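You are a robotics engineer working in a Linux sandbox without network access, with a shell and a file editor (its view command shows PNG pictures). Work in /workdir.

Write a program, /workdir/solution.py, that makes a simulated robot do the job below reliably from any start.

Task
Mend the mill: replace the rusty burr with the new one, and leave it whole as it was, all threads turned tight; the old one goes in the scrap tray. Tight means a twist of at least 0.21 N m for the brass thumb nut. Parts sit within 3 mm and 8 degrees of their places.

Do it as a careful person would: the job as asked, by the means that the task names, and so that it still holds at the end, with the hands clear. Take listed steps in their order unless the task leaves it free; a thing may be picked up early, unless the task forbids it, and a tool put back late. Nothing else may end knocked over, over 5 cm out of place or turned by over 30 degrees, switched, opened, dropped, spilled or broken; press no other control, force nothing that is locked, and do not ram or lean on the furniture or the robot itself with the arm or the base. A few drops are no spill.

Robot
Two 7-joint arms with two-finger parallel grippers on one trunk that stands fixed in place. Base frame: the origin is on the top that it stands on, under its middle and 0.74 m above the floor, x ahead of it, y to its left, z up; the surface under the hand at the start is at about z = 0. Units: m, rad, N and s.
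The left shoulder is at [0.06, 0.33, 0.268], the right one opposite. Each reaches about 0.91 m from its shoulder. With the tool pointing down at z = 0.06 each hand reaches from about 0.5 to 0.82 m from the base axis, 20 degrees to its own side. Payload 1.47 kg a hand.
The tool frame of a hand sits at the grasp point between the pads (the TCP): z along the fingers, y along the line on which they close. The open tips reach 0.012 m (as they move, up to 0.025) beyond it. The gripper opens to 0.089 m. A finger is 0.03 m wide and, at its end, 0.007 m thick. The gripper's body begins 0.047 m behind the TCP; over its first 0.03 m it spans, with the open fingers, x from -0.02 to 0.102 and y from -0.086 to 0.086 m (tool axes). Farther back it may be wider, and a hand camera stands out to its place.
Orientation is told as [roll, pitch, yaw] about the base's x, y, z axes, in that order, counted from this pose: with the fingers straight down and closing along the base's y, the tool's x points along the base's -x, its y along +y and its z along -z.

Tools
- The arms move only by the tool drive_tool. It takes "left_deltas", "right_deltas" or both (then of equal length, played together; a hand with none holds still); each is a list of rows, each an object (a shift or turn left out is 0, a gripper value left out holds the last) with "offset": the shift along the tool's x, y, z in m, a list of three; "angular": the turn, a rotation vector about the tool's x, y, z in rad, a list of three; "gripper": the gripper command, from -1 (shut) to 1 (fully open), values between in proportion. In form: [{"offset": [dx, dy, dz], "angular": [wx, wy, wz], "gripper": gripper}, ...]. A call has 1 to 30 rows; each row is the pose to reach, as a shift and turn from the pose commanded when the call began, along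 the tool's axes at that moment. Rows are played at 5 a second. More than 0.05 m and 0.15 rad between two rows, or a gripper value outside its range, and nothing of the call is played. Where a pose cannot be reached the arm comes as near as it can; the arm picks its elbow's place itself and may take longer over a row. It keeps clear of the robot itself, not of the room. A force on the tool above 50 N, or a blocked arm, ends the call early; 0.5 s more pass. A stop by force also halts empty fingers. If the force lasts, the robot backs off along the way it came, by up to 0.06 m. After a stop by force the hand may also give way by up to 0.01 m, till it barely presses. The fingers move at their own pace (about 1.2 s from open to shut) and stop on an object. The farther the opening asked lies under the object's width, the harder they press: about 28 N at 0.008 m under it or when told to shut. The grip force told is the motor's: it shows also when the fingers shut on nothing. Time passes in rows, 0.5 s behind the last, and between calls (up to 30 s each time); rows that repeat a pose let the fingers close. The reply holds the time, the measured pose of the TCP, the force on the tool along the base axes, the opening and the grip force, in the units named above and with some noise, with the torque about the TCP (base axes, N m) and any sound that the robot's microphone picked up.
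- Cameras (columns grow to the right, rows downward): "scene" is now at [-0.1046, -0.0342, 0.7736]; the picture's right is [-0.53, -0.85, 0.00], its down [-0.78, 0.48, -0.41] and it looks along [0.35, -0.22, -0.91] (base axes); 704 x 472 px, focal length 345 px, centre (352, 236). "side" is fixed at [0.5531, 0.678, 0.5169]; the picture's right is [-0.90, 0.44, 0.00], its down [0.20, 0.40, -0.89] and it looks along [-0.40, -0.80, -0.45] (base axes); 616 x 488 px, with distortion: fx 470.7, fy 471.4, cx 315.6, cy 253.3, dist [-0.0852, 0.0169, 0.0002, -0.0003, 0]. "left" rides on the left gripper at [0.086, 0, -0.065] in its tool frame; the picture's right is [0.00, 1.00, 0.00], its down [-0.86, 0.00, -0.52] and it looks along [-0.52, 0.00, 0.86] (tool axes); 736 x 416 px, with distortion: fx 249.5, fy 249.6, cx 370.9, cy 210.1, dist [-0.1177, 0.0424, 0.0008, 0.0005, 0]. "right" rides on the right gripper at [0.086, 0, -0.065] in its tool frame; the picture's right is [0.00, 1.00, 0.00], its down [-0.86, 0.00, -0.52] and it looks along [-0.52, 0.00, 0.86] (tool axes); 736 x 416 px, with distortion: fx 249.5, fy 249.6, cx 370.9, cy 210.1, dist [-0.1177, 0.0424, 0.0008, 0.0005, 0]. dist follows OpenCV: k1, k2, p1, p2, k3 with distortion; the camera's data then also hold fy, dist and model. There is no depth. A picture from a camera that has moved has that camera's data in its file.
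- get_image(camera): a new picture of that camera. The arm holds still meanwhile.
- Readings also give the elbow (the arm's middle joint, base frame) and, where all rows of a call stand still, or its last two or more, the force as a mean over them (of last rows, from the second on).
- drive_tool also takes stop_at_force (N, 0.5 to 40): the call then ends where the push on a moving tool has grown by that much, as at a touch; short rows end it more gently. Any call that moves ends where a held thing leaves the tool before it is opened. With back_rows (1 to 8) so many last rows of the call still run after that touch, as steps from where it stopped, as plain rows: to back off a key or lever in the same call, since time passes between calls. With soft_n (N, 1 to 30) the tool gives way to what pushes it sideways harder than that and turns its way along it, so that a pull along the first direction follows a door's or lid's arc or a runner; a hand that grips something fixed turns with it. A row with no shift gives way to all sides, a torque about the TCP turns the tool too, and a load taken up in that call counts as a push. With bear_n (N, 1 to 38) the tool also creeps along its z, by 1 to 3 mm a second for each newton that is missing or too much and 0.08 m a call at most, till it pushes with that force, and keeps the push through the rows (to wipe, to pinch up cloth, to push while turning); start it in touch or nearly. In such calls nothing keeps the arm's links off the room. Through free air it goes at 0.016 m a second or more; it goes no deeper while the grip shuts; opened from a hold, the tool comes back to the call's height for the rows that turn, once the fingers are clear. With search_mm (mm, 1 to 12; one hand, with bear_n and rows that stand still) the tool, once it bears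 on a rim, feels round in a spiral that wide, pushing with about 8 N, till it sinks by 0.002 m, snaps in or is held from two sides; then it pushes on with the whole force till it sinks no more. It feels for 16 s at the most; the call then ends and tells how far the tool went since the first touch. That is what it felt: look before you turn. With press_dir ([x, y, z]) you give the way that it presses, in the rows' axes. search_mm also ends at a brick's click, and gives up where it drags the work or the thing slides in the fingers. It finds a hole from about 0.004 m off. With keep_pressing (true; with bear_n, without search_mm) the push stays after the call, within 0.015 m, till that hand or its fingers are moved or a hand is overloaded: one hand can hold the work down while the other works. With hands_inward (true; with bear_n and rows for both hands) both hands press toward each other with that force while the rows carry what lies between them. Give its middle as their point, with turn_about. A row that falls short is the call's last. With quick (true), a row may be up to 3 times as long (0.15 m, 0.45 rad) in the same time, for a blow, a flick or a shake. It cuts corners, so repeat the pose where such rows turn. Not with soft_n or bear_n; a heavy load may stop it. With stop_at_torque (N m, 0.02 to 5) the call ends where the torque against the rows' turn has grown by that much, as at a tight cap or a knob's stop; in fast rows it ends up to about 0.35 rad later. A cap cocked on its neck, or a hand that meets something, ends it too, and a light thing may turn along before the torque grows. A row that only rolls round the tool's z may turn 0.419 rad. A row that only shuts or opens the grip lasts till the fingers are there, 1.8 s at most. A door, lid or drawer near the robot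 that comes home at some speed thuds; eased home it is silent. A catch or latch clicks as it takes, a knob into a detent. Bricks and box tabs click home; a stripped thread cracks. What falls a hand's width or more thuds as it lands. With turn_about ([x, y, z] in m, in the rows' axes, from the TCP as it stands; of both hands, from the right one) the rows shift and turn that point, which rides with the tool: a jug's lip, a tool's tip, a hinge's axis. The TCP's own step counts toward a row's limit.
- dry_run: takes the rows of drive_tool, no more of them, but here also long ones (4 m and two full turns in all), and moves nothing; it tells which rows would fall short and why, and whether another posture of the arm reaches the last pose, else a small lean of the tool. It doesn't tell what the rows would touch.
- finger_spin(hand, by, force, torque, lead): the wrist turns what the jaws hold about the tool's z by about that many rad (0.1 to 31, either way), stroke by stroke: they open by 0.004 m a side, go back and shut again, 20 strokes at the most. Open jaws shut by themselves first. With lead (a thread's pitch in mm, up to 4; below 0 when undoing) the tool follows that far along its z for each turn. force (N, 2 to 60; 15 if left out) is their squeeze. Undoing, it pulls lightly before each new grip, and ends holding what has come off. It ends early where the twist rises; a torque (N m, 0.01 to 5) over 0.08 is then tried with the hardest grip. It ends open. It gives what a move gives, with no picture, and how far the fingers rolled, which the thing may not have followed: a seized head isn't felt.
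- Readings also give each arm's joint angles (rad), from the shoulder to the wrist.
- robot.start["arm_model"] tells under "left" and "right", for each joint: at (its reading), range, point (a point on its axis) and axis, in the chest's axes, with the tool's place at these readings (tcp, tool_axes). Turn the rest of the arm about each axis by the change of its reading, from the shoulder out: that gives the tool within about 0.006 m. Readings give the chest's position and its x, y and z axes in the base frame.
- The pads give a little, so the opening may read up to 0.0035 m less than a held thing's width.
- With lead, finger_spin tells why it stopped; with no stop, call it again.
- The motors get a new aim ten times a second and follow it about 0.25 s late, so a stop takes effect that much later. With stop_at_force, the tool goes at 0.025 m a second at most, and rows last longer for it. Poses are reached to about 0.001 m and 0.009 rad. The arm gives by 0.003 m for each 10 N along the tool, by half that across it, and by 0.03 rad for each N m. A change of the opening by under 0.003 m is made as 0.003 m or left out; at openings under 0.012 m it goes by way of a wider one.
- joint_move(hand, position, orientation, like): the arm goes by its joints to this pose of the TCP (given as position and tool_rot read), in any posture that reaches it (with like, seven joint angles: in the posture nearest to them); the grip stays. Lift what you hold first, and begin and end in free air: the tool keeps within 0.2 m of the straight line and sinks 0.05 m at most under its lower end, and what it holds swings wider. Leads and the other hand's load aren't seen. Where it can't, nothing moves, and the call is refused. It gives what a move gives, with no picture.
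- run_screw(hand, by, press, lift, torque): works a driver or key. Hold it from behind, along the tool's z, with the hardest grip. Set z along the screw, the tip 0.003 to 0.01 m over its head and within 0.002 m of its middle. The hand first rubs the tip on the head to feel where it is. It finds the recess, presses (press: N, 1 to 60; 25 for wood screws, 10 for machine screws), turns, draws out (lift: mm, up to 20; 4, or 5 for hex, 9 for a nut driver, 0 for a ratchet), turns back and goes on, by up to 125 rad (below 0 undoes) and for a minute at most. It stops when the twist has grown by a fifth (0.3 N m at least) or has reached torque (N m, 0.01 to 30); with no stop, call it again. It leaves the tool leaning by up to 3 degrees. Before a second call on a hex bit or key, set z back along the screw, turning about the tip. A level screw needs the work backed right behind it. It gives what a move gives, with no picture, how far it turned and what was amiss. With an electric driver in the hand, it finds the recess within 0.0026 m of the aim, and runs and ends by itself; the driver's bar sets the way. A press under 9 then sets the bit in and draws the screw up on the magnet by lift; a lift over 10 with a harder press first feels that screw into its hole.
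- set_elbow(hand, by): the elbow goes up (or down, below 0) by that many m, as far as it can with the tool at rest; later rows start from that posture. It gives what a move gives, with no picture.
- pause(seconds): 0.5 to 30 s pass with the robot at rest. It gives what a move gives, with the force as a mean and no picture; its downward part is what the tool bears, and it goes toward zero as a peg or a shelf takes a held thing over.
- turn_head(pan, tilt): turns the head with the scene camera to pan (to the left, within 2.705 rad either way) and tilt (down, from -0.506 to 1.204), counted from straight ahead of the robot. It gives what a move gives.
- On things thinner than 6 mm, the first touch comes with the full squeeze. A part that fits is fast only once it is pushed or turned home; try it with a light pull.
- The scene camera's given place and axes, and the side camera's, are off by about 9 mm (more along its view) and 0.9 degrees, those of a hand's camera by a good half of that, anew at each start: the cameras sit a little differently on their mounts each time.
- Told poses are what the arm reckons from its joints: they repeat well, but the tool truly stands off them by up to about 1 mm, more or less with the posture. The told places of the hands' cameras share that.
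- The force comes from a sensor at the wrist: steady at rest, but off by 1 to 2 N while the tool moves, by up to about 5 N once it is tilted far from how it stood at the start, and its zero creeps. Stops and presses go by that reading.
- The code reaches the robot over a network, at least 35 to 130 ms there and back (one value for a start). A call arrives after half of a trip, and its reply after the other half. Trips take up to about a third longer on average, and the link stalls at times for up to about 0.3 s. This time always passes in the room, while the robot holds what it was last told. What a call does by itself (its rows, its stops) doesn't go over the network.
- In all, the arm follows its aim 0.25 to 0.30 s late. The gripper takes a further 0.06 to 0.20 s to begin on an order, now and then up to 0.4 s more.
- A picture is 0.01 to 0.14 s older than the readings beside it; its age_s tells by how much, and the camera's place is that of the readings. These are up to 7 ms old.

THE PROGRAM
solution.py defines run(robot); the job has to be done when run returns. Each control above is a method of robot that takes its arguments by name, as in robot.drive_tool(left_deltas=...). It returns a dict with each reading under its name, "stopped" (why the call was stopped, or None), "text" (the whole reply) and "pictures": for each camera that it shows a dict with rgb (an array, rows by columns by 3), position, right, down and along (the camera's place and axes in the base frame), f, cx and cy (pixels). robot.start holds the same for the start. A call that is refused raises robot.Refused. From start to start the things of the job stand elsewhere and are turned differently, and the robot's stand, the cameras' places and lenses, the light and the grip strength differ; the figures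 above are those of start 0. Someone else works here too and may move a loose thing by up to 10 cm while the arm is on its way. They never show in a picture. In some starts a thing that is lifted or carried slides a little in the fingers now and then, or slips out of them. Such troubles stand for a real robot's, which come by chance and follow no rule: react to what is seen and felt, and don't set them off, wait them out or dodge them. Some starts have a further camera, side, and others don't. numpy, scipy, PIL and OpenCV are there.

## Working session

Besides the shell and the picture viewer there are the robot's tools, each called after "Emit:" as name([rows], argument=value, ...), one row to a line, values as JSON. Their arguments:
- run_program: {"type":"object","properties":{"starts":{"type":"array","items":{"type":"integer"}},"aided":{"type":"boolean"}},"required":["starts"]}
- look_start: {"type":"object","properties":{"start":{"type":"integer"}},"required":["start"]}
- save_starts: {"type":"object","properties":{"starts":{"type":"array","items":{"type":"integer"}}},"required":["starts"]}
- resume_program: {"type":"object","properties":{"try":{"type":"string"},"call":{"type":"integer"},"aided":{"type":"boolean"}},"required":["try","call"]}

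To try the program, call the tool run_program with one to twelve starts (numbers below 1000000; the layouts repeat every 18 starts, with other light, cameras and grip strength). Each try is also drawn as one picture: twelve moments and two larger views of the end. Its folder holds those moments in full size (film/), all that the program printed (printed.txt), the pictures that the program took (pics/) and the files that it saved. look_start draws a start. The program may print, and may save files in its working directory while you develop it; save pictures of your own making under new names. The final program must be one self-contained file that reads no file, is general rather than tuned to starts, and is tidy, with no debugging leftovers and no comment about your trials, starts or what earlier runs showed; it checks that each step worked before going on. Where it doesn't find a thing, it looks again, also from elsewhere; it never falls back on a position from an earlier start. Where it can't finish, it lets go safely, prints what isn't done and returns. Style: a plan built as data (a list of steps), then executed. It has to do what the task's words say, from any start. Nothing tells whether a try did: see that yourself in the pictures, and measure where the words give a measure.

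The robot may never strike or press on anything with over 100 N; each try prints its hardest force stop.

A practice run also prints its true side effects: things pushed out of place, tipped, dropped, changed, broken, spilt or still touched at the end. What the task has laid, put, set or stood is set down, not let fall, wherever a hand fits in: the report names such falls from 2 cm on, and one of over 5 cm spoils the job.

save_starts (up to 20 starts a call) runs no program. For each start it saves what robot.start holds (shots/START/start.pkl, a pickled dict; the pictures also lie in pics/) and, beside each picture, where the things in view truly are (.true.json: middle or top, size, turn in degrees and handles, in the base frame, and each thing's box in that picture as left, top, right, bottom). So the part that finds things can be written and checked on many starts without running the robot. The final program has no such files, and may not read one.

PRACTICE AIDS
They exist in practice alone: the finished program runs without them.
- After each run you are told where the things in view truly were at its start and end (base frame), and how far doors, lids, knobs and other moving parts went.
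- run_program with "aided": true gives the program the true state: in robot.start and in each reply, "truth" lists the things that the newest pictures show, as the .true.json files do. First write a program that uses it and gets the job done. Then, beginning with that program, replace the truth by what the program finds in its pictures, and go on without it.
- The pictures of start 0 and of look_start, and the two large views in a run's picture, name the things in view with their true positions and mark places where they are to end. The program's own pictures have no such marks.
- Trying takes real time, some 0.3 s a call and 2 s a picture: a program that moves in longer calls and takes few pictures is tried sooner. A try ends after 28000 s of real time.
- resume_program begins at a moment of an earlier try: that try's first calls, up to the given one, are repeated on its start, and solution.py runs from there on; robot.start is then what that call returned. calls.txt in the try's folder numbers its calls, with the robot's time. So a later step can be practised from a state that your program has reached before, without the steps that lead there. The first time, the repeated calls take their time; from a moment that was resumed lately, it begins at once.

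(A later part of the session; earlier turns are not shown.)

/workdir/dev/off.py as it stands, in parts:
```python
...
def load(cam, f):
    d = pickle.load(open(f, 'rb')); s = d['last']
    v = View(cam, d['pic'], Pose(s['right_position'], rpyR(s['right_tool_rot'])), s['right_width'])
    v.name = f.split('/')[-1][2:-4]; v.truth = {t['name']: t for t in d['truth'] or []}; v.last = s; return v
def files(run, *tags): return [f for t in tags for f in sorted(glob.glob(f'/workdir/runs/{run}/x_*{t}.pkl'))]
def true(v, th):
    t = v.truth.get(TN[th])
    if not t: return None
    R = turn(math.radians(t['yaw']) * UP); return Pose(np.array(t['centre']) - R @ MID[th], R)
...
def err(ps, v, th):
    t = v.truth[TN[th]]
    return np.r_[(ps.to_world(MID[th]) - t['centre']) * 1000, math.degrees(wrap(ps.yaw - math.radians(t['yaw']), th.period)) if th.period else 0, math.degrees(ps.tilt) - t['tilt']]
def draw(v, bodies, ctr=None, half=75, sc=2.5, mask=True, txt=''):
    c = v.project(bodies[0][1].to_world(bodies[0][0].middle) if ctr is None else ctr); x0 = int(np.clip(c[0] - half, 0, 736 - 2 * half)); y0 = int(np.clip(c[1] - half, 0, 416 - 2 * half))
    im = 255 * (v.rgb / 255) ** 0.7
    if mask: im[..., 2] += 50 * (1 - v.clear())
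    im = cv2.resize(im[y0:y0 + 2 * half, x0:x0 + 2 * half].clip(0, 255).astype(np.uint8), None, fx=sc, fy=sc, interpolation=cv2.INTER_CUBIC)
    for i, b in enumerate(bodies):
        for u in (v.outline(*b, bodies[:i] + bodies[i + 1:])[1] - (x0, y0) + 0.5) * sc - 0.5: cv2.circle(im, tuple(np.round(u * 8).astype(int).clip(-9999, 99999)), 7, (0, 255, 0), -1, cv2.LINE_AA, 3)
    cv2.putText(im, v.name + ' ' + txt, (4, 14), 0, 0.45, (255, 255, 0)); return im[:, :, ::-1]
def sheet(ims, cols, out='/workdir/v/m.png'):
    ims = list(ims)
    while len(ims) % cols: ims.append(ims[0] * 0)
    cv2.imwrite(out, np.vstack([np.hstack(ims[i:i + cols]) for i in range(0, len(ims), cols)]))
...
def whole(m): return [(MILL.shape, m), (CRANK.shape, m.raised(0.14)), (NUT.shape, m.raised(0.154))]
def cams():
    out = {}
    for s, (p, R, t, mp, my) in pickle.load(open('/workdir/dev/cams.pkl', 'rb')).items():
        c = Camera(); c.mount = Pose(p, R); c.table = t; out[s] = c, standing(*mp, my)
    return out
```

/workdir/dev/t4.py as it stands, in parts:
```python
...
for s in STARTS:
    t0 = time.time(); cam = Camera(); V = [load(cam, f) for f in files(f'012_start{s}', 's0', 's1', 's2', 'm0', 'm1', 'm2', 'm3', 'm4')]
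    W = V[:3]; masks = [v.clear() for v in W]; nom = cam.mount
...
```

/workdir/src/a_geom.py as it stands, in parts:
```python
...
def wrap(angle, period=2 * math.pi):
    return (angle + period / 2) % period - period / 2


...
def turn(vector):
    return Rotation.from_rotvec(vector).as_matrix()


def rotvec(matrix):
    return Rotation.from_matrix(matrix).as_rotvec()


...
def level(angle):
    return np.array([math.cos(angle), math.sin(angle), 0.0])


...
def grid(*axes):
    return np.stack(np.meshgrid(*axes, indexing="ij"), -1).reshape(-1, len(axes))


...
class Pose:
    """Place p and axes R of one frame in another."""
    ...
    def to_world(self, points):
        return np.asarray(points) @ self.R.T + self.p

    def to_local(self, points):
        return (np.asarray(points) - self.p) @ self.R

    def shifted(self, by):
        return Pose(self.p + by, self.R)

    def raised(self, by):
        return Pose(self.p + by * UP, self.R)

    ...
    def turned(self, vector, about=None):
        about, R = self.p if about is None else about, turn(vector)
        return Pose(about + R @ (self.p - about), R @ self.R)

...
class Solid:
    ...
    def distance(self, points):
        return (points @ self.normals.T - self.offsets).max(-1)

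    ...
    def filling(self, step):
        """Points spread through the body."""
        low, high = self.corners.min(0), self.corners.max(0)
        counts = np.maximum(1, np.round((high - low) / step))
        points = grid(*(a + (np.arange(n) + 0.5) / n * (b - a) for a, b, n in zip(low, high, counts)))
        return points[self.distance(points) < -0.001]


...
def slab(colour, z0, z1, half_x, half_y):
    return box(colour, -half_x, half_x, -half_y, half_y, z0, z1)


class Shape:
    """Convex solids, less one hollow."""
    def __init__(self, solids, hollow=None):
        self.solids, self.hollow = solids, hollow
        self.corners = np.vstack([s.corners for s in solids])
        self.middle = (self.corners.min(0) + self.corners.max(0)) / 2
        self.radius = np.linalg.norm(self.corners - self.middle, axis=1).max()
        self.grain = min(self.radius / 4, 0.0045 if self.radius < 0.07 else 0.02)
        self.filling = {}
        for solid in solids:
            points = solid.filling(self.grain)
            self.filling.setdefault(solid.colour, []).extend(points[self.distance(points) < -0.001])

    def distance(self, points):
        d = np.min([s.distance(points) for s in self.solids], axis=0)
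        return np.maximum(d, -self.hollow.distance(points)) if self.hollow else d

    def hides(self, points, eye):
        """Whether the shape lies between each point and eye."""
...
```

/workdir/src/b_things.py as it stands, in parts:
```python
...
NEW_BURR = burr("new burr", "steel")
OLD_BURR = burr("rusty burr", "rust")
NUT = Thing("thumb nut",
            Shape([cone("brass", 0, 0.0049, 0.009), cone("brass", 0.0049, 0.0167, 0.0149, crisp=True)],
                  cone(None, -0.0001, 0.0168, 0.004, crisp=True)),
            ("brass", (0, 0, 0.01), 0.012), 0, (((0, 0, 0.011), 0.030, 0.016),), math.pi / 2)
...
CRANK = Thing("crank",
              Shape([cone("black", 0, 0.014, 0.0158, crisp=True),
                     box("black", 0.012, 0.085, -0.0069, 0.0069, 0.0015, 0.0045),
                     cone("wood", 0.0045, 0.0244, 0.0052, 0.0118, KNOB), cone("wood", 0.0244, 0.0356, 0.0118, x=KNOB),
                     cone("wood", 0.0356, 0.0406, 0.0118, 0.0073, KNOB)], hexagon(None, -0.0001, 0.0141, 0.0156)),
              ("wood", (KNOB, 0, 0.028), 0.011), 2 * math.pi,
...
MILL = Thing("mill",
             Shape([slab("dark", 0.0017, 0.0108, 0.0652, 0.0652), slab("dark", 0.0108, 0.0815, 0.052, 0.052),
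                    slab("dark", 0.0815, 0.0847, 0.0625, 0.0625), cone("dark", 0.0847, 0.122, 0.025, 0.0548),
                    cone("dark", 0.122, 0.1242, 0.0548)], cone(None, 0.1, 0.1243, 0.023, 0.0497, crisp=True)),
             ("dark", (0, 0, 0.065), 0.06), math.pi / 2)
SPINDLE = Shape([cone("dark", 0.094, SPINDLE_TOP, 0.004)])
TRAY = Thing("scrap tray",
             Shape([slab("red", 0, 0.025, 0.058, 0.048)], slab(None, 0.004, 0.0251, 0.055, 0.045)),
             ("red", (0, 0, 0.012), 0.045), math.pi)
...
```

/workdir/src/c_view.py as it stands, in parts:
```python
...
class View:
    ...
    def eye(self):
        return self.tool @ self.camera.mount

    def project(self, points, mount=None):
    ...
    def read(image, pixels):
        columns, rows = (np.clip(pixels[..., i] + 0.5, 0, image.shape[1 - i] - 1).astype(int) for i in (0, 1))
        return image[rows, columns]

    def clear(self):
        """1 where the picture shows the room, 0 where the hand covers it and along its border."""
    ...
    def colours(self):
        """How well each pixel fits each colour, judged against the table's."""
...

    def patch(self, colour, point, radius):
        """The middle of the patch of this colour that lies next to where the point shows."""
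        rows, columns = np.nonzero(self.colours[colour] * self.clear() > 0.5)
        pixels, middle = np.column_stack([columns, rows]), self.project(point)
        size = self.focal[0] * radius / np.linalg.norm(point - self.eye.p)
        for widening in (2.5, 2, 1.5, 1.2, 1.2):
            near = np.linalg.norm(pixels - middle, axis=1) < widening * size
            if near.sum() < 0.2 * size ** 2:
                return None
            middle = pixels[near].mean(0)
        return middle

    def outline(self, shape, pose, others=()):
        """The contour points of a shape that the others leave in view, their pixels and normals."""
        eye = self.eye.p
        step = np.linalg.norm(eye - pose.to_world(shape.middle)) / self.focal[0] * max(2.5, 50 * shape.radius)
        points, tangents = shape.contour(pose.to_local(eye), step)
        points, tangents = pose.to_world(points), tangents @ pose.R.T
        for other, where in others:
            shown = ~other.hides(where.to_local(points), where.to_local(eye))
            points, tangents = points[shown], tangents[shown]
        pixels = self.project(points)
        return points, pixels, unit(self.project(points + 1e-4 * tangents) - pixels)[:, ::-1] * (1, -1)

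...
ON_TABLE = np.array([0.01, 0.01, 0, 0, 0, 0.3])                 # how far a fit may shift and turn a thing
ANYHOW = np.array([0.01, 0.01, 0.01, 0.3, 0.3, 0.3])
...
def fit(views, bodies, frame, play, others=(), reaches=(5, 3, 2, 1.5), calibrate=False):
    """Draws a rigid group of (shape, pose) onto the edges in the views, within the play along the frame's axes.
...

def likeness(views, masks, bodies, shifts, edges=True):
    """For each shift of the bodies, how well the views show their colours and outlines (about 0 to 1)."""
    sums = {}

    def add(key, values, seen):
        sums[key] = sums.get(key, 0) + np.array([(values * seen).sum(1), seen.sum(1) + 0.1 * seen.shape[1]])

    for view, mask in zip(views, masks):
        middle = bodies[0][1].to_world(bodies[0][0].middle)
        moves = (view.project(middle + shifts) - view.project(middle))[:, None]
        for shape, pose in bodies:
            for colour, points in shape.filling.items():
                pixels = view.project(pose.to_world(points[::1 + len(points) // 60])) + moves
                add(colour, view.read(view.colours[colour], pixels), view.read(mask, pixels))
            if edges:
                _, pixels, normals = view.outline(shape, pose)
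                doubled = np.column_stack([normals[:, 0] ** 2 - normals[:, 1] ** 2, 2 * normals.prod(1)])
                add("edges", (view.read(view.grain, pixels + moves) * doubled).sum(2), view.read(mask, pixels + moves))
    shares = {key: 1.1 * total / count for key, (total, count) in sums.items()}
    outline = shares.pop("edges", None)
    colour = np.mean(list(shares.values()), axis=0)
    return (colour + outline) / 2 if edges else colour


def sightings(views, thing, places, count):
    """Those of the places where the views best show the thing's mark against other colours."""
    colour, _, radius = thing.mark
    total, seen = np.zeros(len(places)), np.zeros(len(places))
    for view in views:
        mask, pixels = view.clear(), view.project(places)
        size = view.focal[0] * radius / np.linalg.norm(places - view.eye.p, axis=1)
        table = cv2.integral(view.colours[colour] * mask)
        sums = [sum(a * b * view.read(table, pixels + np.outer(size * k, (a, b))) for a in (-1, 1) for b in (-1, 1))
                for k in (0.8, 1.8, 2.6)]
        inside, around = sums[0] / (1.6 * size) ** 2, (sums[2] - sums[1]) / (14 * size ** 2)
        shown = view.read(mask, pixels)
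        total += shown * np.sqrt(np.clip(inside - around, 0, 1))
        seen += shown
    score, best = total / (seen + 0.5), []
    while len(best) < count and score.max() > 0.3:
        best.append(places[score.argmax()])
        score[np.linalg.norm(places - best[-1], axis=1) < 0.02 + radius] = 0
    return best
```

```bash
cd /workdir; export OMP_NUM_THREADS=1
python3 - <<'E'
s=open('src/c_view.py').read()
i=s.index('def sightings')
s=s[:i]+'''def sightings(views, thing, places, others, count):
    """Those of the places where the views best show the thing's mark against other colours."""
    colour, _, radius = thing.mark
    total, seen = np.zeros(len(places)), np.zeros(len(places))
    for view in views:
        mask, pixels = view.clear(), view.project(places)
        size = view.focal[0] * radius / np.linalg.norm(places - view.eye.p, axis=1)
        table = cv2.integral(view.colours[colour] * mask)
        sums = [sum(a * b * view.read(table, pixels + np.outer(size * k, (a, b))) for a in (-1, 1) for b in (-1, 1))
                for k in (0.8, 1.8, 2.6)]
        inside, around = sums[0] / (1.6 * size) ** 2, (sums[2] - sums[1]) / (14 * size ** 2)
        shown = view.read(mask, pixels) * view.shows(places, others)
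        total += shown * np.sqrt(np.clip(inside - around, 0, 1))
        seen += shown
    score, best = total / (seen + 0.5), []
    while len(best) < count and score.max() > 0.3:
        best.append(places[score.argmax()])
        score[np.linalg.norm(places - best[-1], axis=1) < 0.02 + radius] = 0
    return best


def attitudes(thing):
    """Turns that cover all ways in which a thing can stand or lie."""
    spins = np.arange(0, thing.period or 0.1, 0.35 if thing is not NEW_BURR and thing is not OLD_BURR else 2)
    if not thing.grips:
        return [turn(spin * UP) for spin in np.arange(0, thing.period, 0.12)]
    return [turn(tilt * level(way)) @ turn(spin * UP)
            for tilt in np.linspace(0, math.pi, 10)
            for way in np.linspace(0, 2 * math.pi, max(1, round(18 * math.sin(tilt))), endpoint=False)
            for spin in spins]


def credit(views, body, others, quality):
    """How well a fitted pose is borne out by edges and colours together."""
    masks = [view.clear() for view in views]
    return quality * likeness(views, masks, [body], np.zeros((1, 3)), others, edges=False)[0] ** 0.5


def recognise(views, thing, place, others):
    """The best pose of a thing whose mark was sighted near the place, and its credit."""
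    masks, shape = [view.clear() for view in views], thing.shape
    poses = [Pose(place - R @ thing.mark[1], R) for R in attitudes(thing)]
    for step, count, edges, keep in ((0.008, 1, False, 150), (0.003, 4, True, 8)):
        steps = np.arange(-count, count + 1) * step
        shifts = grid(steps, steps, steps if thing.grips else [0])
        scores = [likeness(views, masks, [(shape, pose)], shifts, edges=edges) for pose in poses]
        best = sorted(range(len(poses)), key=lambda k: -scores[k].max())[:keep]
        poses = [poses[k].shifted(shifts[scores[k].argmax()]) for k in best]
    fits = [refit(views, thing, pose, others) for pose in poses]
    return max(fits, key=lambda found: found[1])


def refit(views, thing, pose, others):
    frame = Pose(pose.to_world(thing.shape.middle))
    pose, quality = fit(views, [(thing.shape, pose)], frame, ANYHOW if thing.grips else ON_TABLE, others)
    return pose, credit(views, (thing.shape, pose), others, quality)


class Table:
    """How much bare table there is round each point, leaving aside the things of the job."""
    STEP = 0.01
    AXES = np.arange(-0.2, 0.9, STEP), np.arange(-0.9, 0.7, STEP)

    def __init__(self, views, bodies):
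        cells = grid(*self.AXES, [0])
        bare = np.max([v.read(cv2.blur(v.colours["table"], (3, 3)) * v.clear(), v.project(cells)) for v in views], 0)
        for shape, pose in bodies:
            bare[shape.distance(pose.to_local(cells)) < 0.025] = 1
        bare = ndimage.median_filter(bare.reshape([len(axis) for axis in self.AXES]), 3) > 0.5
        self.rooms = (ndimage.distance_transform_edt(bare) - ndimage.distance_transform_edt(~bare)) * self.STEP

    def room(self, points):
        """The distance to the nearest other thing or edge; negative within them."""
        index = [(np.asarray(points)[..., i] - axis[0]) / self.STEP for i, axis in enumerate(self.AXES)]
        return ndimage.map_coordinates(self.rooms, np.reshape(index, (2, -1)), order=1, mode="nearest")
'''
s=s.replace('''    def patch(self''','''    def shows(self, points, others):
        """Whether the bodies leave each point in view."""
        shown = np.ones(len(points), bool)
        for shape, pose in others:
            shown &= ~shape.hides(pose.to_local(points), pose.to_local(self.eye.p))
        return shown

    def patch(self''')
s=s.replace('''        for other, where in others:
            shown = ~other.hides(where.to_local(points), where.to_local(eye))
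            points, tangents = points[shown], tangents[shown]
''','''        shown = self.shows(points, others)
        points, tangents = points[shown], tangents[shown]
''')
s=s.replace("def likeness(views, masks, bodies, shifts, edges=True):","def likeness(views, masks, bodies, shifts, others=(), edges=True):")
s=s.replace('''                pixels = view.project(pose.to_world(points[::1 + len(points) // 60])) + moves
                add(colour, view.read(view.colours[colour], pixels), view.read(mask, pixels))''','''                points = pose.to_world(points[::1 + len(points) // 60])
                pixels = view.project(points) + moves
                add(colour, view.read(view.colours[colour], pixels), view.read(mask, pixels) * view.shows(points, others))''')
s=s.replace("view.outline(shape, pose)\n","view.outline(shape, pose, others)\n")
open('src/c_view.py','w').write(s)
E
cat > dev/t5.py <<'E'
from off import *
ims=[]
for s,(cam,m) in cams().items():
    V = [load(cam, f) for f in files(f'012_start{s}', 's0', 's1', 's2', 'm0', 'm1', 'm2', 'm3')]
    xy = lambda z, st=0.008: grid(np.arange(0, 0.7, st), np.arange(-0.75, 0.45, st), [z])
    t0=time.time()
    tr = {th: next(true(v, th) for v in V if true(v, th)) for th in (TRAY, NEW_BURR)}
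    T = Table(V, whole(m)[:1] + [(th.shape, p) for th, p in tr.items()])
    im = cv2.applyColorMap(np.clip(T.rooms*1500+60,0,255).astype(np.uint8)*(T.rooms>0), cv2.COLORMAP_VIRIDIS)[::-1,::-1]
    im = cv2.resize(im,None,fx=2.4,fy=2.4); px=lambda p:(int((0.7-p[1])*240),int((0.9-p[0])*240))
    cv2.circle(im,px(m.p),15,(0,0,0),1)
    for p in tr.values(): cv2.circle(im,px(p.p),5,(0,0,255),1)
    cv2.putText(im,str(s),(4,14),0,0.5,(255,255,255)); ims.append(im)
    print(s, end=' ')
    T0 = Table(V, whole(m)[:1])
    for th in (TRAY, NEW_BURR):
        P = xy(th.mark[1][2], 0.005); P = P[T0.room(P) > -0.02 - th.mark[2]]
        C = sightings(V, th, P, whole(m), 6)
        ps, q = recognise(V, th, C[0], whole(m))
        v = next(v for v in V if true(v, th))
        print([round(gap(c, tr[th].p) * 1000) for c in C], err(ps, v, th), round(q,2), end=' ')
    print(f'{time.time()-t0:.1f}s')
sheet(ims,4)
E
cd dev; python3 t5.py
```

```text
0 Traceback (most recent call last):
  File "/workdir/dev/t5.py", line 19, in <module>
    ps, q = recognise(V, th, C[0], whole(m))
            ~~~~~~~~~^^^^^^^^^^^^^^^^^^^^^^^
  File "/workdir/src/c_view.py", line 261, in recognise
    scores = [likeness(views, masks, [(shape, pose)], shifts, edges=edges) for pose in poses]
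              ~~~~~~~~^^^^^^^^^^^^^^^^^^^^^^^^^^^^^^^^^^^^^^^^^^^^^^^^^^^^
  File "/workdir/src/c_view.py", line 203, in likeness
    points = pose.to_world(points[::1 + len(points) // 60])
  File "/workdir/src/a_geom.py", line 67, in to_world
    return np.asarray(points) @ self.R.T + self.p
           ~~~~~~~~~~~~~~~~~~~^~~~~~~~~~
ValueError: matmul: Input operand 1 has a mismatch in its core dimension 0, with gufunc signature (n?,k),(k,m?)->(n?,m?) (size 3 is different from 0)
```

View /workdir/v/m.png

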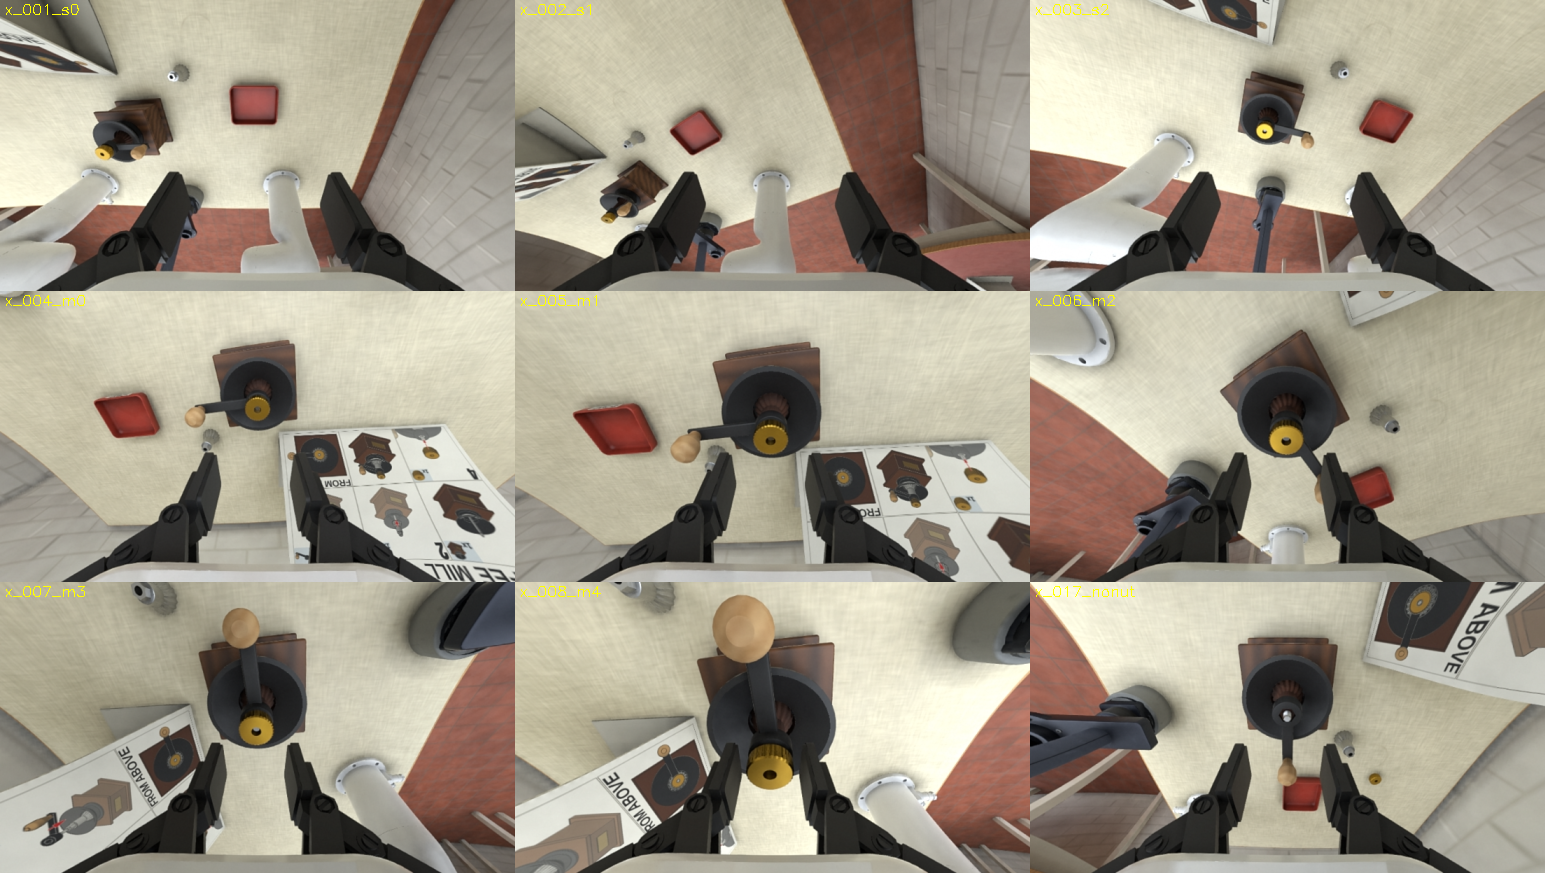

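```bash
cd /workdir; export OMP_NUM_THREADS=1
python3 - <<'E'
s=open('src/a_geom.py').read()
s=s.replace('''            points = solid.filling(self.grain)
            self.filling.setdefault(solid.colour, []).extend(points[self.distance(points) < -0.001])
''','''            self.filling.setdefault(solid.colour, []).extend(solid.filling(grain))
''').replace("self.grain = min","grain = min")
open('src/a_geom.py','w').write(s)
E
cd dev; python3 t5.py
```

```text
0 [5, 60, 64, 70] [-0.6 -1.8 -0.5 -0.6  0. ] 0.45 [2, 302, 315, 173, 410, 423] [ 0.2  0.6 -0.2 -2.4  0.2] 0.68 9.9s
1 [10, 62, 66, 55] [ 0.7 -2.4 -0.5  0.1  0. ] 0.47 [6, 115, 158, 392, 478, 383] [-0.   0.1 -0.4 -0.6  0.6] 0.69 10.8s
2 [7, 60, 70] [-0.6 -2.6 -0.5 -0.3  0. ] 0.5 [7, 216, 595, 214, 255, 130] [ 0.8 -0.3 -0.3  0.1  0.3] 0.7 9.8s
3 [10, 56, 62, 64, 72] [ 0.4 -0.2 -0.5 -0.3  0. ] 0.49 [3, 378, 347, 375, 294, 310] [ 0.3  0.  -0.7  1.3  0.4] 0.69 9.3s
5 [7, 62, 70] [-1.2 -2.1 -0.5 -0.3  0. ] 0.52 [4, 262, 167, 160, 134, 436] [-0.3  0.2 -0.5 -3.2  0.4] 0.67 9.7s
8 [5, 65, 60, 67, 69] [ 0.5 -1.1 -0.5 -0.4  0. ] 0.43 [1, 553, 556, 323, 145, 451] [ 0.3  0.1 -0.1  3.   0.3] 0.66 11.4s
9 [5, 64, 67, 60] [ 0.9 -1.5 -0.5 -0.   0. ] 0.47 [8, 128, 243, 709, 261, 106] [-0.4  0.1  0.2 -0.5  0.5] 0.68 11.2s
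10 [13, 53, 67] [ 0.5 -1.  -0.5 -0.4  0. ] 0.49 [4, 242, 277, 191, 708, 701] [-0.6 -0.5  0.7 -0.4  0. ] 0.67 12.8s
12 [7, 61, 58, 72, 68] [ 0.1 -1.1 -0.5 -0.3  0. ] 0.49 [8, 330, 364, 371, 372, 86] [-0.6 -0.2  0.3 -1.5  0.5] 0.58 11.3s
13 [5, 60, 70, 64] [-0.1 -2.2 -0.5  0.1  0. ] 0.46 [4, 528, 551, 267, 592, 233] [-0.   0.5  0.1  1.4  0.1] 0.6 10.3s
15 [5, 67, 66, 61, 65, 70] [ 0.2 -1.7 -0.5  0.2  0. ] 0.45 [6, 359, 328, 389, 180, 400] [-0.4 -0.2 -0.4  0.9  0.8] 0.7 10.8s
16 [10, 55, 74, 62] [-1.5 -0.5 -0.5 -0.4  0. ] 0.44 [8, 193, 168, 435, 374, 220] [-0.1  1.8  0.6  0.2  0.2] 0.56 11.2s
```

View /workdir/v/m.png

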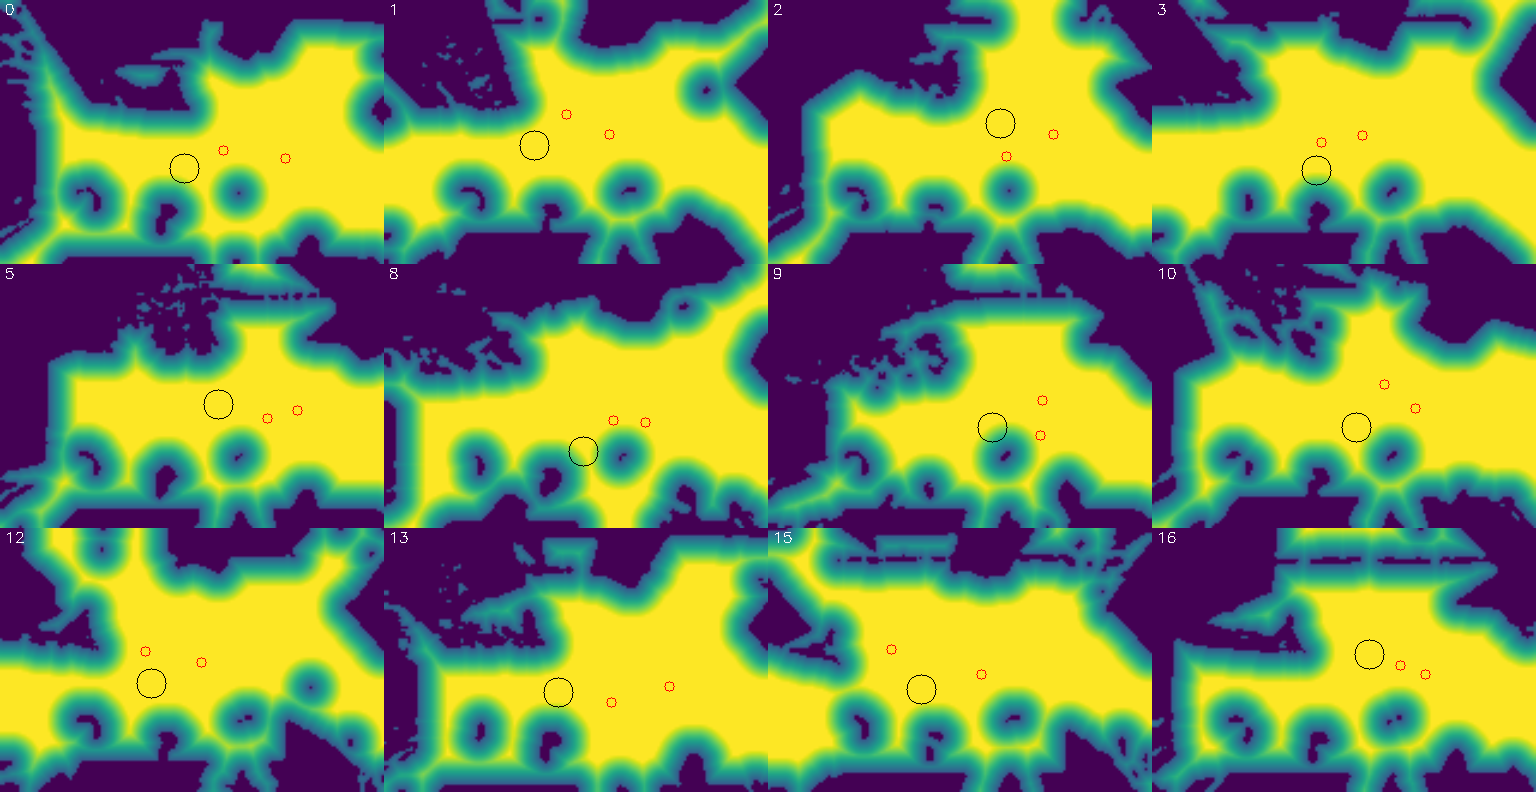

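```bash
cd /workdir; export OMP_NUM_THREADS=1
python3 - <<'E'
s=open('src/c_view.py').read()
a=s.index("        bare = np.max([v.read"); b=s.index("        self.rooms =")
s=s[:a]+'''        votes, seen = np.zeros(len(cells)), np.full(len(cells), 0.1)
        for view in views:
            pixels = view.project(cells)
            shown = view.read(view.clear(), pixels) * view.shows(cells, bodies)
            votes += shown * view.read(cv2.blur(view.colours["table"], (3, 3)), pixels)
            seen += shown
        bare = votes / seen
        for shape, pose in bodies:
            bare[shape.distance(pose.to_local(cells)) < 0.03] = 1
        bare = ndimage.median_filter(bare.reshape([len(axis) for axis in self.AXES]), 3) > 0.6
        bare = ndimage.binary_opening(bare, iterations=3)
'''+s[b:]
open('src/c_view.py','w').write(s)
s=open('dev/t5.py').read()
a=s.index("    print(s, end=' ')")
s=s[:a]+"sheet(ims,4)\n"
open('dev/t6.py','w').write(s)
E
cd dev; python3 t6.py; cat > t7.py <<'E'
from off import *
ims=[]
for s,(cam,m) in list(cams().items())[:4]:
    for f in files(f'012_start{s}', 'tray', 'old_low', 'old_put'):
        v=load(cam,f); p=true(v,TRAY)
        if p: ims.append(draw(v,[(TRAY.shape,p)],half=150,sc=1.3))
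sheet(ims,4,'/workdir/v/n.png')
E
python3 t7.py
```

```text
(no output)
```

View /workdir/v/m.png

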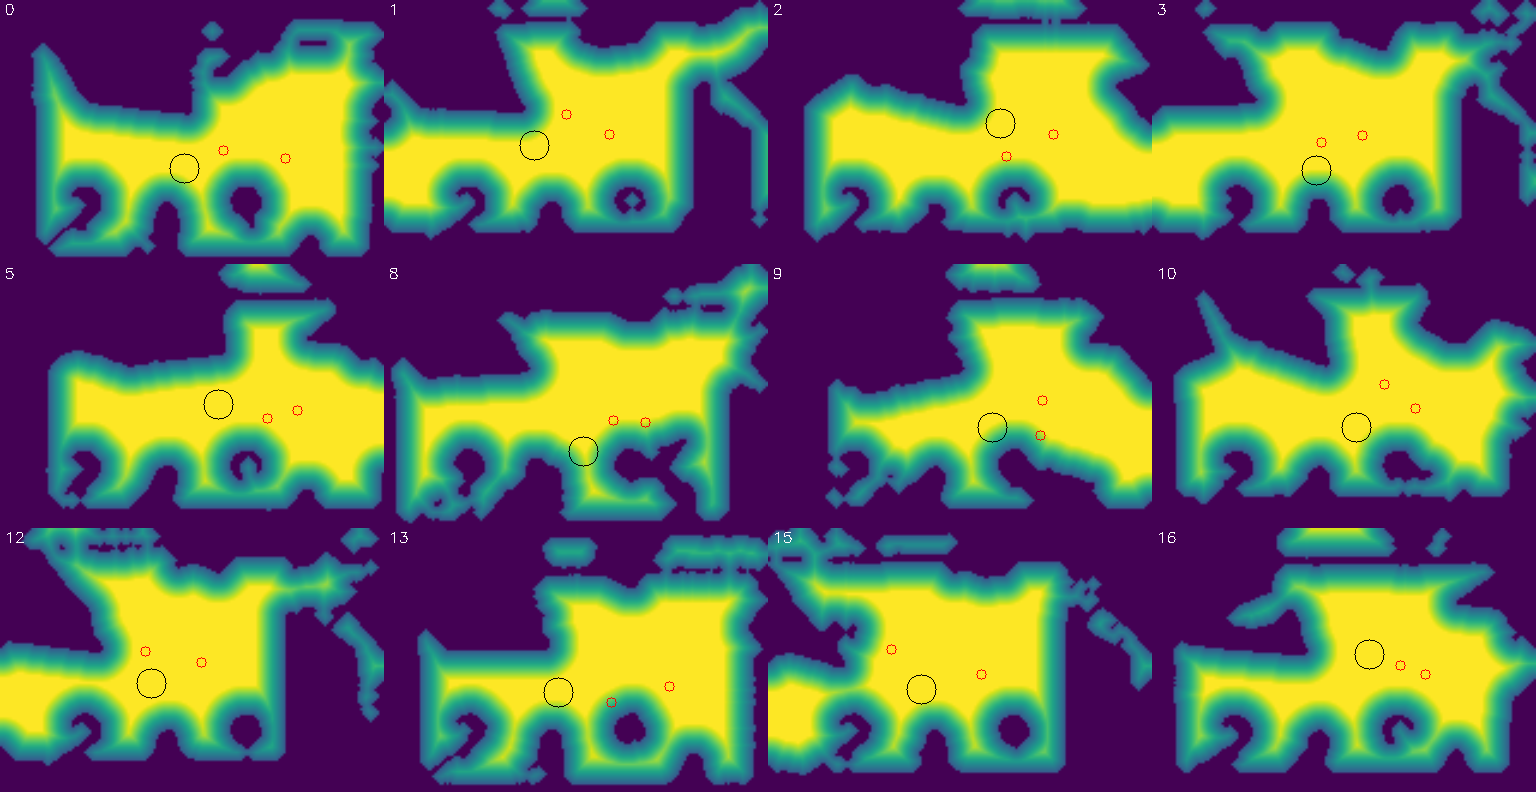

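View /workdir/v/n.png

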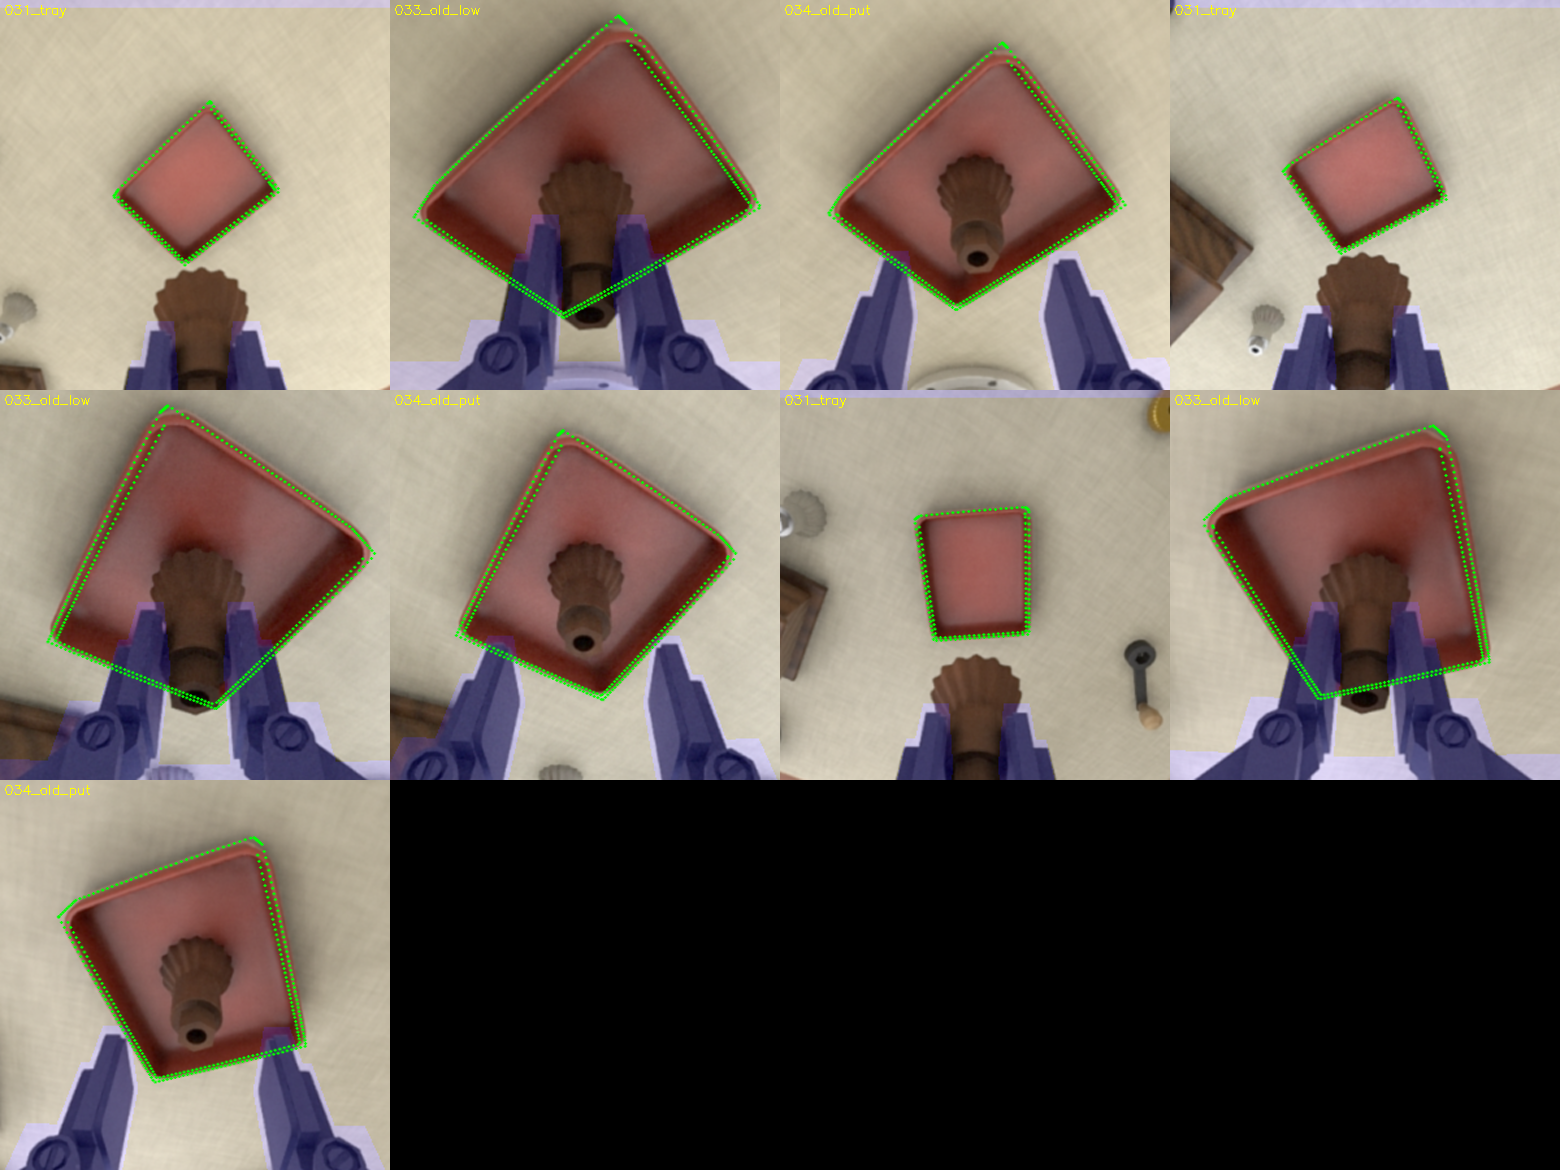

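```bash
cd /workdir; export OMP_NUM_THREADS=1
python3 - <<'E'
s=open('src/b_things.py').read()
s=s.replace('''             Shape([slab("red", 0, 0.025, 0.058, 0.048)], slab(None, 0.004, 0.0251, 0.055, 0.045)),''','''             Shape([slab("red", 0, 0.025, 0.059, 0.049)], slab(None, 0.004, 0.0251, 0.056, 0.046)),''')
open('src/b_things.py','w').write(s)
E
cd dev; cat > t8.py <<'E'
from off import *
rng=np.random.default_rng(0)
TH={'nut':NUT,'crank':CRANK,'old':OLD_BURR,'new':NEW_BURR}
def track(views, th, pose, play, others=(), frame=None):
    frame = frame or Pose(pose.to_world(th.shape.middle))
    p,q = fit(views, [(th.shape,pose)], frame, play, others, reaches=(8,5,3,2,1.5))
    return p, credit(views,(th.shape,p),others,q)
R={}
def rec(k,e,q): R.setdefault(k,[]).append(np.r_[e,q*100])
for s,(cam,m) in cams().items():
    if s in (1,3,15): continue
    for k,th in TH.items():
        for tag in ('far','mid','near','at','put'):
            for f in files(f'012_start{s}', f'{k}_{tag}'):
                v=load(cam,f); t=true(v,th)
                if not t or t.p[2]>0.01: continue
                p0=t.shifted(np.r_[rng.uniform(-.002,.002,2),0]).turned(UP*rng.uniform(-.08,.08))
                p,q=track([v],th,p0,ON_TABLE,whole(m)[:1]); rec((k,tag),err(p,v,th),q)
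                p,q=track([v],th,p0.shifted(0.04*level(rng.uniform(0,6))),ON_TABLE,whole(m)[:1]); rec((k,'absent'),err(p,v,th)*0,q)
        for tag in ('up2','over','over2'):
            for f in files(f'012_start{s}', f'{k}_{tag}'):
                v=load(cam,f); t=true(v,th)
                if not t: continue
                fr=Pose(t.to_world(th.grips[0][0]), v.tool.R)
                p0=t.shifted(v.tool.R@np.r_[rng.uniform(-.002,.002),0,rng.uniform(-.002,.002)]).turned(UP*rng.uniform(-.08,.08),fr.p)
                p,q=track([v],th,p0,np.array([.003,.0005,.003,.01,.1,.1]),frame=fr); rec((k,tag),err(p,v,th),q)
    for tag,th in (('new_seated',NEW_BURR),('new_open',NEW_BURR),('nocrank',OLD_BURR),('nocrank2',OLD_BURR),('crank_seated',CRANK),('nonut2',CRANK),('end',NUT),('end',CRANK)):
        for f in files(f'012_start{s}', tag):
            v=load(cam,f); t=true(v,th)
            if not t: continue
            p0=t.raised(rng.uniform(-.002,.002)).turned(UP*rng.uniform(-.15,.15))
            oth=[(MILL.shape,m),(SPINDLE,m)]
            p,q=track([v],th,p0,np.array([.0005,.0005,.005,0,0,.3]),oth,Pose(p0.p)); rec((tag,th.name[:5]),err(p,v,th),q)
    for tag,th in (('new_over',NEW_BURR),('crank_over',CRANK),('nut_over',NUT)):
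        for f in files(f'012_start{s}', tag):
            v=load(cam,f); t=true(v,th)
            p0=m.shifted(np.r_[rng.uniform(-.003,.003,2),0]).turned(UP*rng.uniform(-.05,.05))
            p,q=track([v],MILL,p0,ON_TABLE,[(th.shape,t)]); rec((tag,'mill'),np.r_[(p.p-m.p)*1000,math.degrees(wrap(p.yaw-m.yaw)),0],q)
for k,a in R.items():
    a=np.array(a); print(k,len(a),'mean',a[:,:5].mean(0),'max',abs(a[:,:5]).max(0),'q',a[:,5].min().round(),a[:,5].max().round())
E
python3 t8.py
```

```text
('nut', 'far') 9 mean [-0.9 -0.1  0.   0.   0. ] max [1.3 0.9 0.  0.  0. ] q 68.0 84.0
('nut', 'absent') 45 mean [0. 0. 0. 0. 0.] max [0. 0. 0. 0. 0.] q 0.0 2.0
('nut', 'mid') 9 mean [-0.4 -0.2  0.   0.   0. ] max [1.  1.1 0.  0.  0. ] q 54.0 74.0
('nut', 'near') 9 mean [-0.1 -0.1  0.   0.   0. ] max [0.7 1.1 0.  0.  0. ] q 58.0 75.0
('nut', 'at') 9 mean [ 0.3 -0.1 -0.   0.   0. ] max [1.  1.3 0.  0.  0. ] q 65.0 76.0
('nut', 'put') 9 mean [-0.2 -0.4 -0.   0.   0. ] max [0.7 1.2 0.  0.  0. ] q 61.0 75.0
('nut', 'up2') 18 mean [0.2 0.1 0.  0.  2.8] max [1.4 1.4 2.2 0.  4.1] q 65.0 87.0
('nut', 'over') 9 mean [ 0.4 -0.  -0.1  0.   2.6] max [1.5 0.7 1.5 0.  4.1] q 68.0 80.0
('nut', 'over2') 9 mean [ 0.7  0.2 -0.7  0.   1.2] max [2.  1.4 1.5 0.  4. ] q 71.0 76.0
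('crank', 'far') 9 mean [-0.3 -0.3  0.   0.1  0. ] max [2.1 1.4 0.  0.6 0. ] q 69.0 82.0
('crank', 'absent') 45 mean [0. 0. 0. 0. 0.] max [0. 0. 0. 0. 0.] q 0.0 8.0
('crank', 'mid') 9 mean [-0.3 -0.4  0.   0.6  0. ] max [1.9 1.3 0.  4.6 0. ] q 42.0 81.0
('crank', 'near') 9 mean [-0.  -0.4  0.  -0.   0. ] max [1.5 1.8 0.  0.7 0. ] q 67.0 79.0
('crank', 'at') 9 mean [-0.2 -0.4  0.   0.5  0. ] max [1.5 1.6 0.  4.1 0. ] q 32.0 74.0
('crank', 'put') 9 mean [-0.4 -0.3  0.   0.6  0. ] max [1.8 1.6 0.  4.7 0. ] q 38.0 78.0
('crank', 'up2') 18 mean [-0.4 -0.3 -2.2  0.2 -0.7] max [2.4 1.5 5.3 3.6 6.3] q 16.0 76.0
('crank', 'over') 9 mean [ 0.3  0.6 -0.7  0.4  0.7] max [2.  1.3 6.8 3.1 2.4] q 16.0 72.0
('crank', 'over2') 9 mean [-0.3  0.7 -0.2  0.1  0.4] max [1.5 1.9 0.7 0.5 0.7] q 42.0 70.0
('old', 'put') 9 mean [-0.2 -0.2 -0.  -0.6  0. ] max [1.4 1.6 0.  8.3 0. ] q 47.0 55.0
('old', 'absent') 9 mean [0. 0. 0. 0. 0.] max [0. 0. 0. 0. 0.] q 3.0 9.0
('new', 'far') 13 mean [-0.1  0.1 -0.   1.9  0. ] max [0.6 1.5 0.  9.6 0. ] q 54.0 76.0
('new', 'absent') 50 mean [0. 0. 0. 0. 0.] max [0. 0. 0. 0. 0.] q 0.0 12.0
('new', 'mid') 12 mean [-0.2  0.  -0.  -0.3  0. ] max [0.6 1.4 0.  4.8 0. ] q 52.0 71.0
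('new', 'near') 12 mean [ 0.3  0.  -0.   0.4  0. ] max [2.9 1.  0.  6.4 0. ] q 10.0 73.0
('new', 'at') 11 mean [ 0.2 -0.2 -0.  -0.1  0. ] max [1. 1. 0. 1. 0.] q 26.0 63.0
('new', 'up2') 9 mean [-0.3 -0.2  0.1  0.4  0.9] max [0.9 1.4 0.9 1.  1.2] q 28.0 56.0
('new', 'over') 9 mean [-0.  -0.4 -0.2 -0.4  0.4] max [1.6 1.1 0.8 2.4 0.9] q 28.0 39.0
('new', 'over2') 9 mean [-0.  -0.5  0.1 -0.3  0.4] max [1.  1.  0.6 1.  0.6] q 22.0 40.0
('new_seated', 'new b') 9 mean [ 0.2  0.2  0.2 -0.7  0. ] max [0.6 1.1 0.9 1.9 0. ] q 28.0 37.0
('new_open', 'new b') 9 mean [ 0.3 -0.1 -0.3 -0.4  0. ] max [0.9 1.1 0.6 1.3 0. ] q 10.0 22.0
('nocrank', 'rusty') 9 mean [-0.1  0.2  0.1  2.2  0. ] max [ 0.4  0.4  1.7 28.3  0. ] q 20.0 38.0
('nocrank2', 'rusty') 9 mean [0.  0.1 0.9 0.3 0. ] max [ 0.4  0.6  2.2 23.   0. ] q 21.0 38.0
('crank_seated', 'crank') 9 mean [ 0.3  0.5  3.4  0.6 -5.2] max [4.2 2.1 6.7 6.8 6. ] q 12.0 49.0
('nonut2', 'crank') 9 mean [-0.7  0.6  1.8 -1.1 -6. ] max [3.6 4.7 6.4 8.1 6. ] q 15.0 47.0
('end', 'thumb') 9 mean [-0.1 -0.   0.4  0.   0. ] max [0.9 0.9 2.  0.  0. ] q 67.0 78.0
('end', 'crank') 9 mean [-1.1 -0.6 -0.5 -1.9  0. ] max [5.3 3.7 2.6 9.6 0. ] q 11.0 46.0
('new_over', 'mill') 9 mean [ 0.1 -0.1  0.   0.1  0. ] max [0.6 0.8 0.  0.5 0. ] q 63.0 72.0
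('crank_over', 'mill') 9 mean [-0.1 -0.1  0.   0.1  0. ] max [0.4 0.8 0.  0.6 0. ] q 61.0 70.0
('nut_over', 'mill') 9 mean [-0.  -0.2  0.   0.   0. ] max [0.3 0.6 0.  0.5 0. ] q 54.0 70.0
('new', 'put') 2 mean [-0.4 -0.7  0.  -0.9  0. ] max [0.6 1.  0.  1.5 0. ] q 62.0 68.0
```

```bash
cd /workdir/dev; export OMP_NUM_THREADS=1; cat > t9.py <<'E'
from off import *
ims=[]
C=cams()
for s in (0,9):
  cam,m=C[s]
  for tag,th,play in (('nut_over2',NUT,0),('nut_up2',NUT,0),('new_over2',NEW_BURR,0),('new_seated',NEW_BURR,1),('nocrank2',OLD_BURR,1),('crank_over2',CRANK,0),('crank_seated',CRANK,2),('end',CRANK,2)):
    v=load(cam,files(f'012_start{s}',tag)[0]); t=true(v,th)
    if th is CRANK and tag in('crank_seated','end'): t=m.raised(0.14)
    fr=Pose(t.to_world(th.grips[0][0]), v.tool.R) if not play else Pose(t.p,t.R)
    p,q=fit([v],[(th.shape,t)],fr,[np.array([.003,.0005,.003,.01,.1,.1]),np.array([.0005,.0005,.005,0,0,.3]),np.array([.001,.001,.003,0.1,0.1,.3])][play])
    print(s,tag,err(p,v,th),round(q,2),round(credit([v],(th.shape,p),(),q),2), p.p[2]*1000, np.degrees(rotvec(m.R.T@p.R)))
    ims.append(draw(v,[(th.shape,p)],half=65 if th is not CRANK else 130,sc=3 if th is not CRANK else 1.5,mask=False))
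sheet(ims,4)
E
python3 t9.py
```

```text
0 nut_over2 [ 1.2  1.5 -1.5  0.   1.7] 0.73 0.73 176.97164509509216 [  1.7   0.3 -45.8]
0 nut_up2 [ 0.7  0.4 -0.8  0.   1.6] 0.7 0.7 222.6810647436509 [  1.6   0.3 -44. ]
0 new_over2 [ 0.1 -0.5 -0.3  0.6  0.4] 0.68 0.32 174.2425240015979 [-0.4 -0.1 60.2]
0 new_seated [-0.4  0.3  0.2  0.4  0. ] 0.51 0.28 94.7361013684692 [ 0.  0. 57.]
0 nocrank2 [-0.   0.2  0.1 -1.5  0. ] 0.3 0.29 94.63837173863874 [ 0.   0.  -1.9]
0 crank_over2 [-0.9  0.6 -0.3  0.1  0.6] 0.69 0.66 173.05311963753695 [ 0.2  0.6 -3.3]
0 crank_seated [-1.2  0.5 -0.2  0.5  0.4] 0.7 0.65 141.07363887511636 [ 1.6  6.2 -2.9]
0 end [-0.6  0.1  0.1 -0.5  0.1] 0.57 0.48 140.05030993763896 [ 0.  -0.1 -1.9]
9 nut_over2 [ 0.9  0.5 -0.7  0.   1. ] 0.75 0.75 176.75199806706996 [  1.   -0.1 -47.9]
9 nut_up2 [ 1.2 -0.3 -1.5  0.   1.5] 0.79 0.79 222.0037904385671 [  1.6  -0.1 -48.1]
9 new_over2 [-0.6 -0.8 -0.1 -0.6  0.5] 0.74 0.37 173.40646029430312 [  0.5   0.6 179.8]
9 new_seated [0.  0.1 0.6 0.6 0. ] 0.51 0.26 95.10750115430666 [  -0.   -0. -179.]
9 nocrank2 [ 0.2 -0.2  2.1 -5.   0. ] 0.34 0.33 96.59960389516245 [ 0.   0.  -4.6]
9 crank_over2 [-1.5  0.2  0.  -0.2  0.2] 0.71 0.68 173.12947729858578 [0.2 0.2 0.2]
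9 crank_seated [-0.9  0.8 -0.6  0.6  0.2] 0.71 0.67 140.84058225608783 [1.4 5.  0.9]
9 end [-0.8 -0.1 -0.9 -0.1  0.9] 0.47 0.22 139.55908912106753 [-0.6  0.7 -1.6]
```

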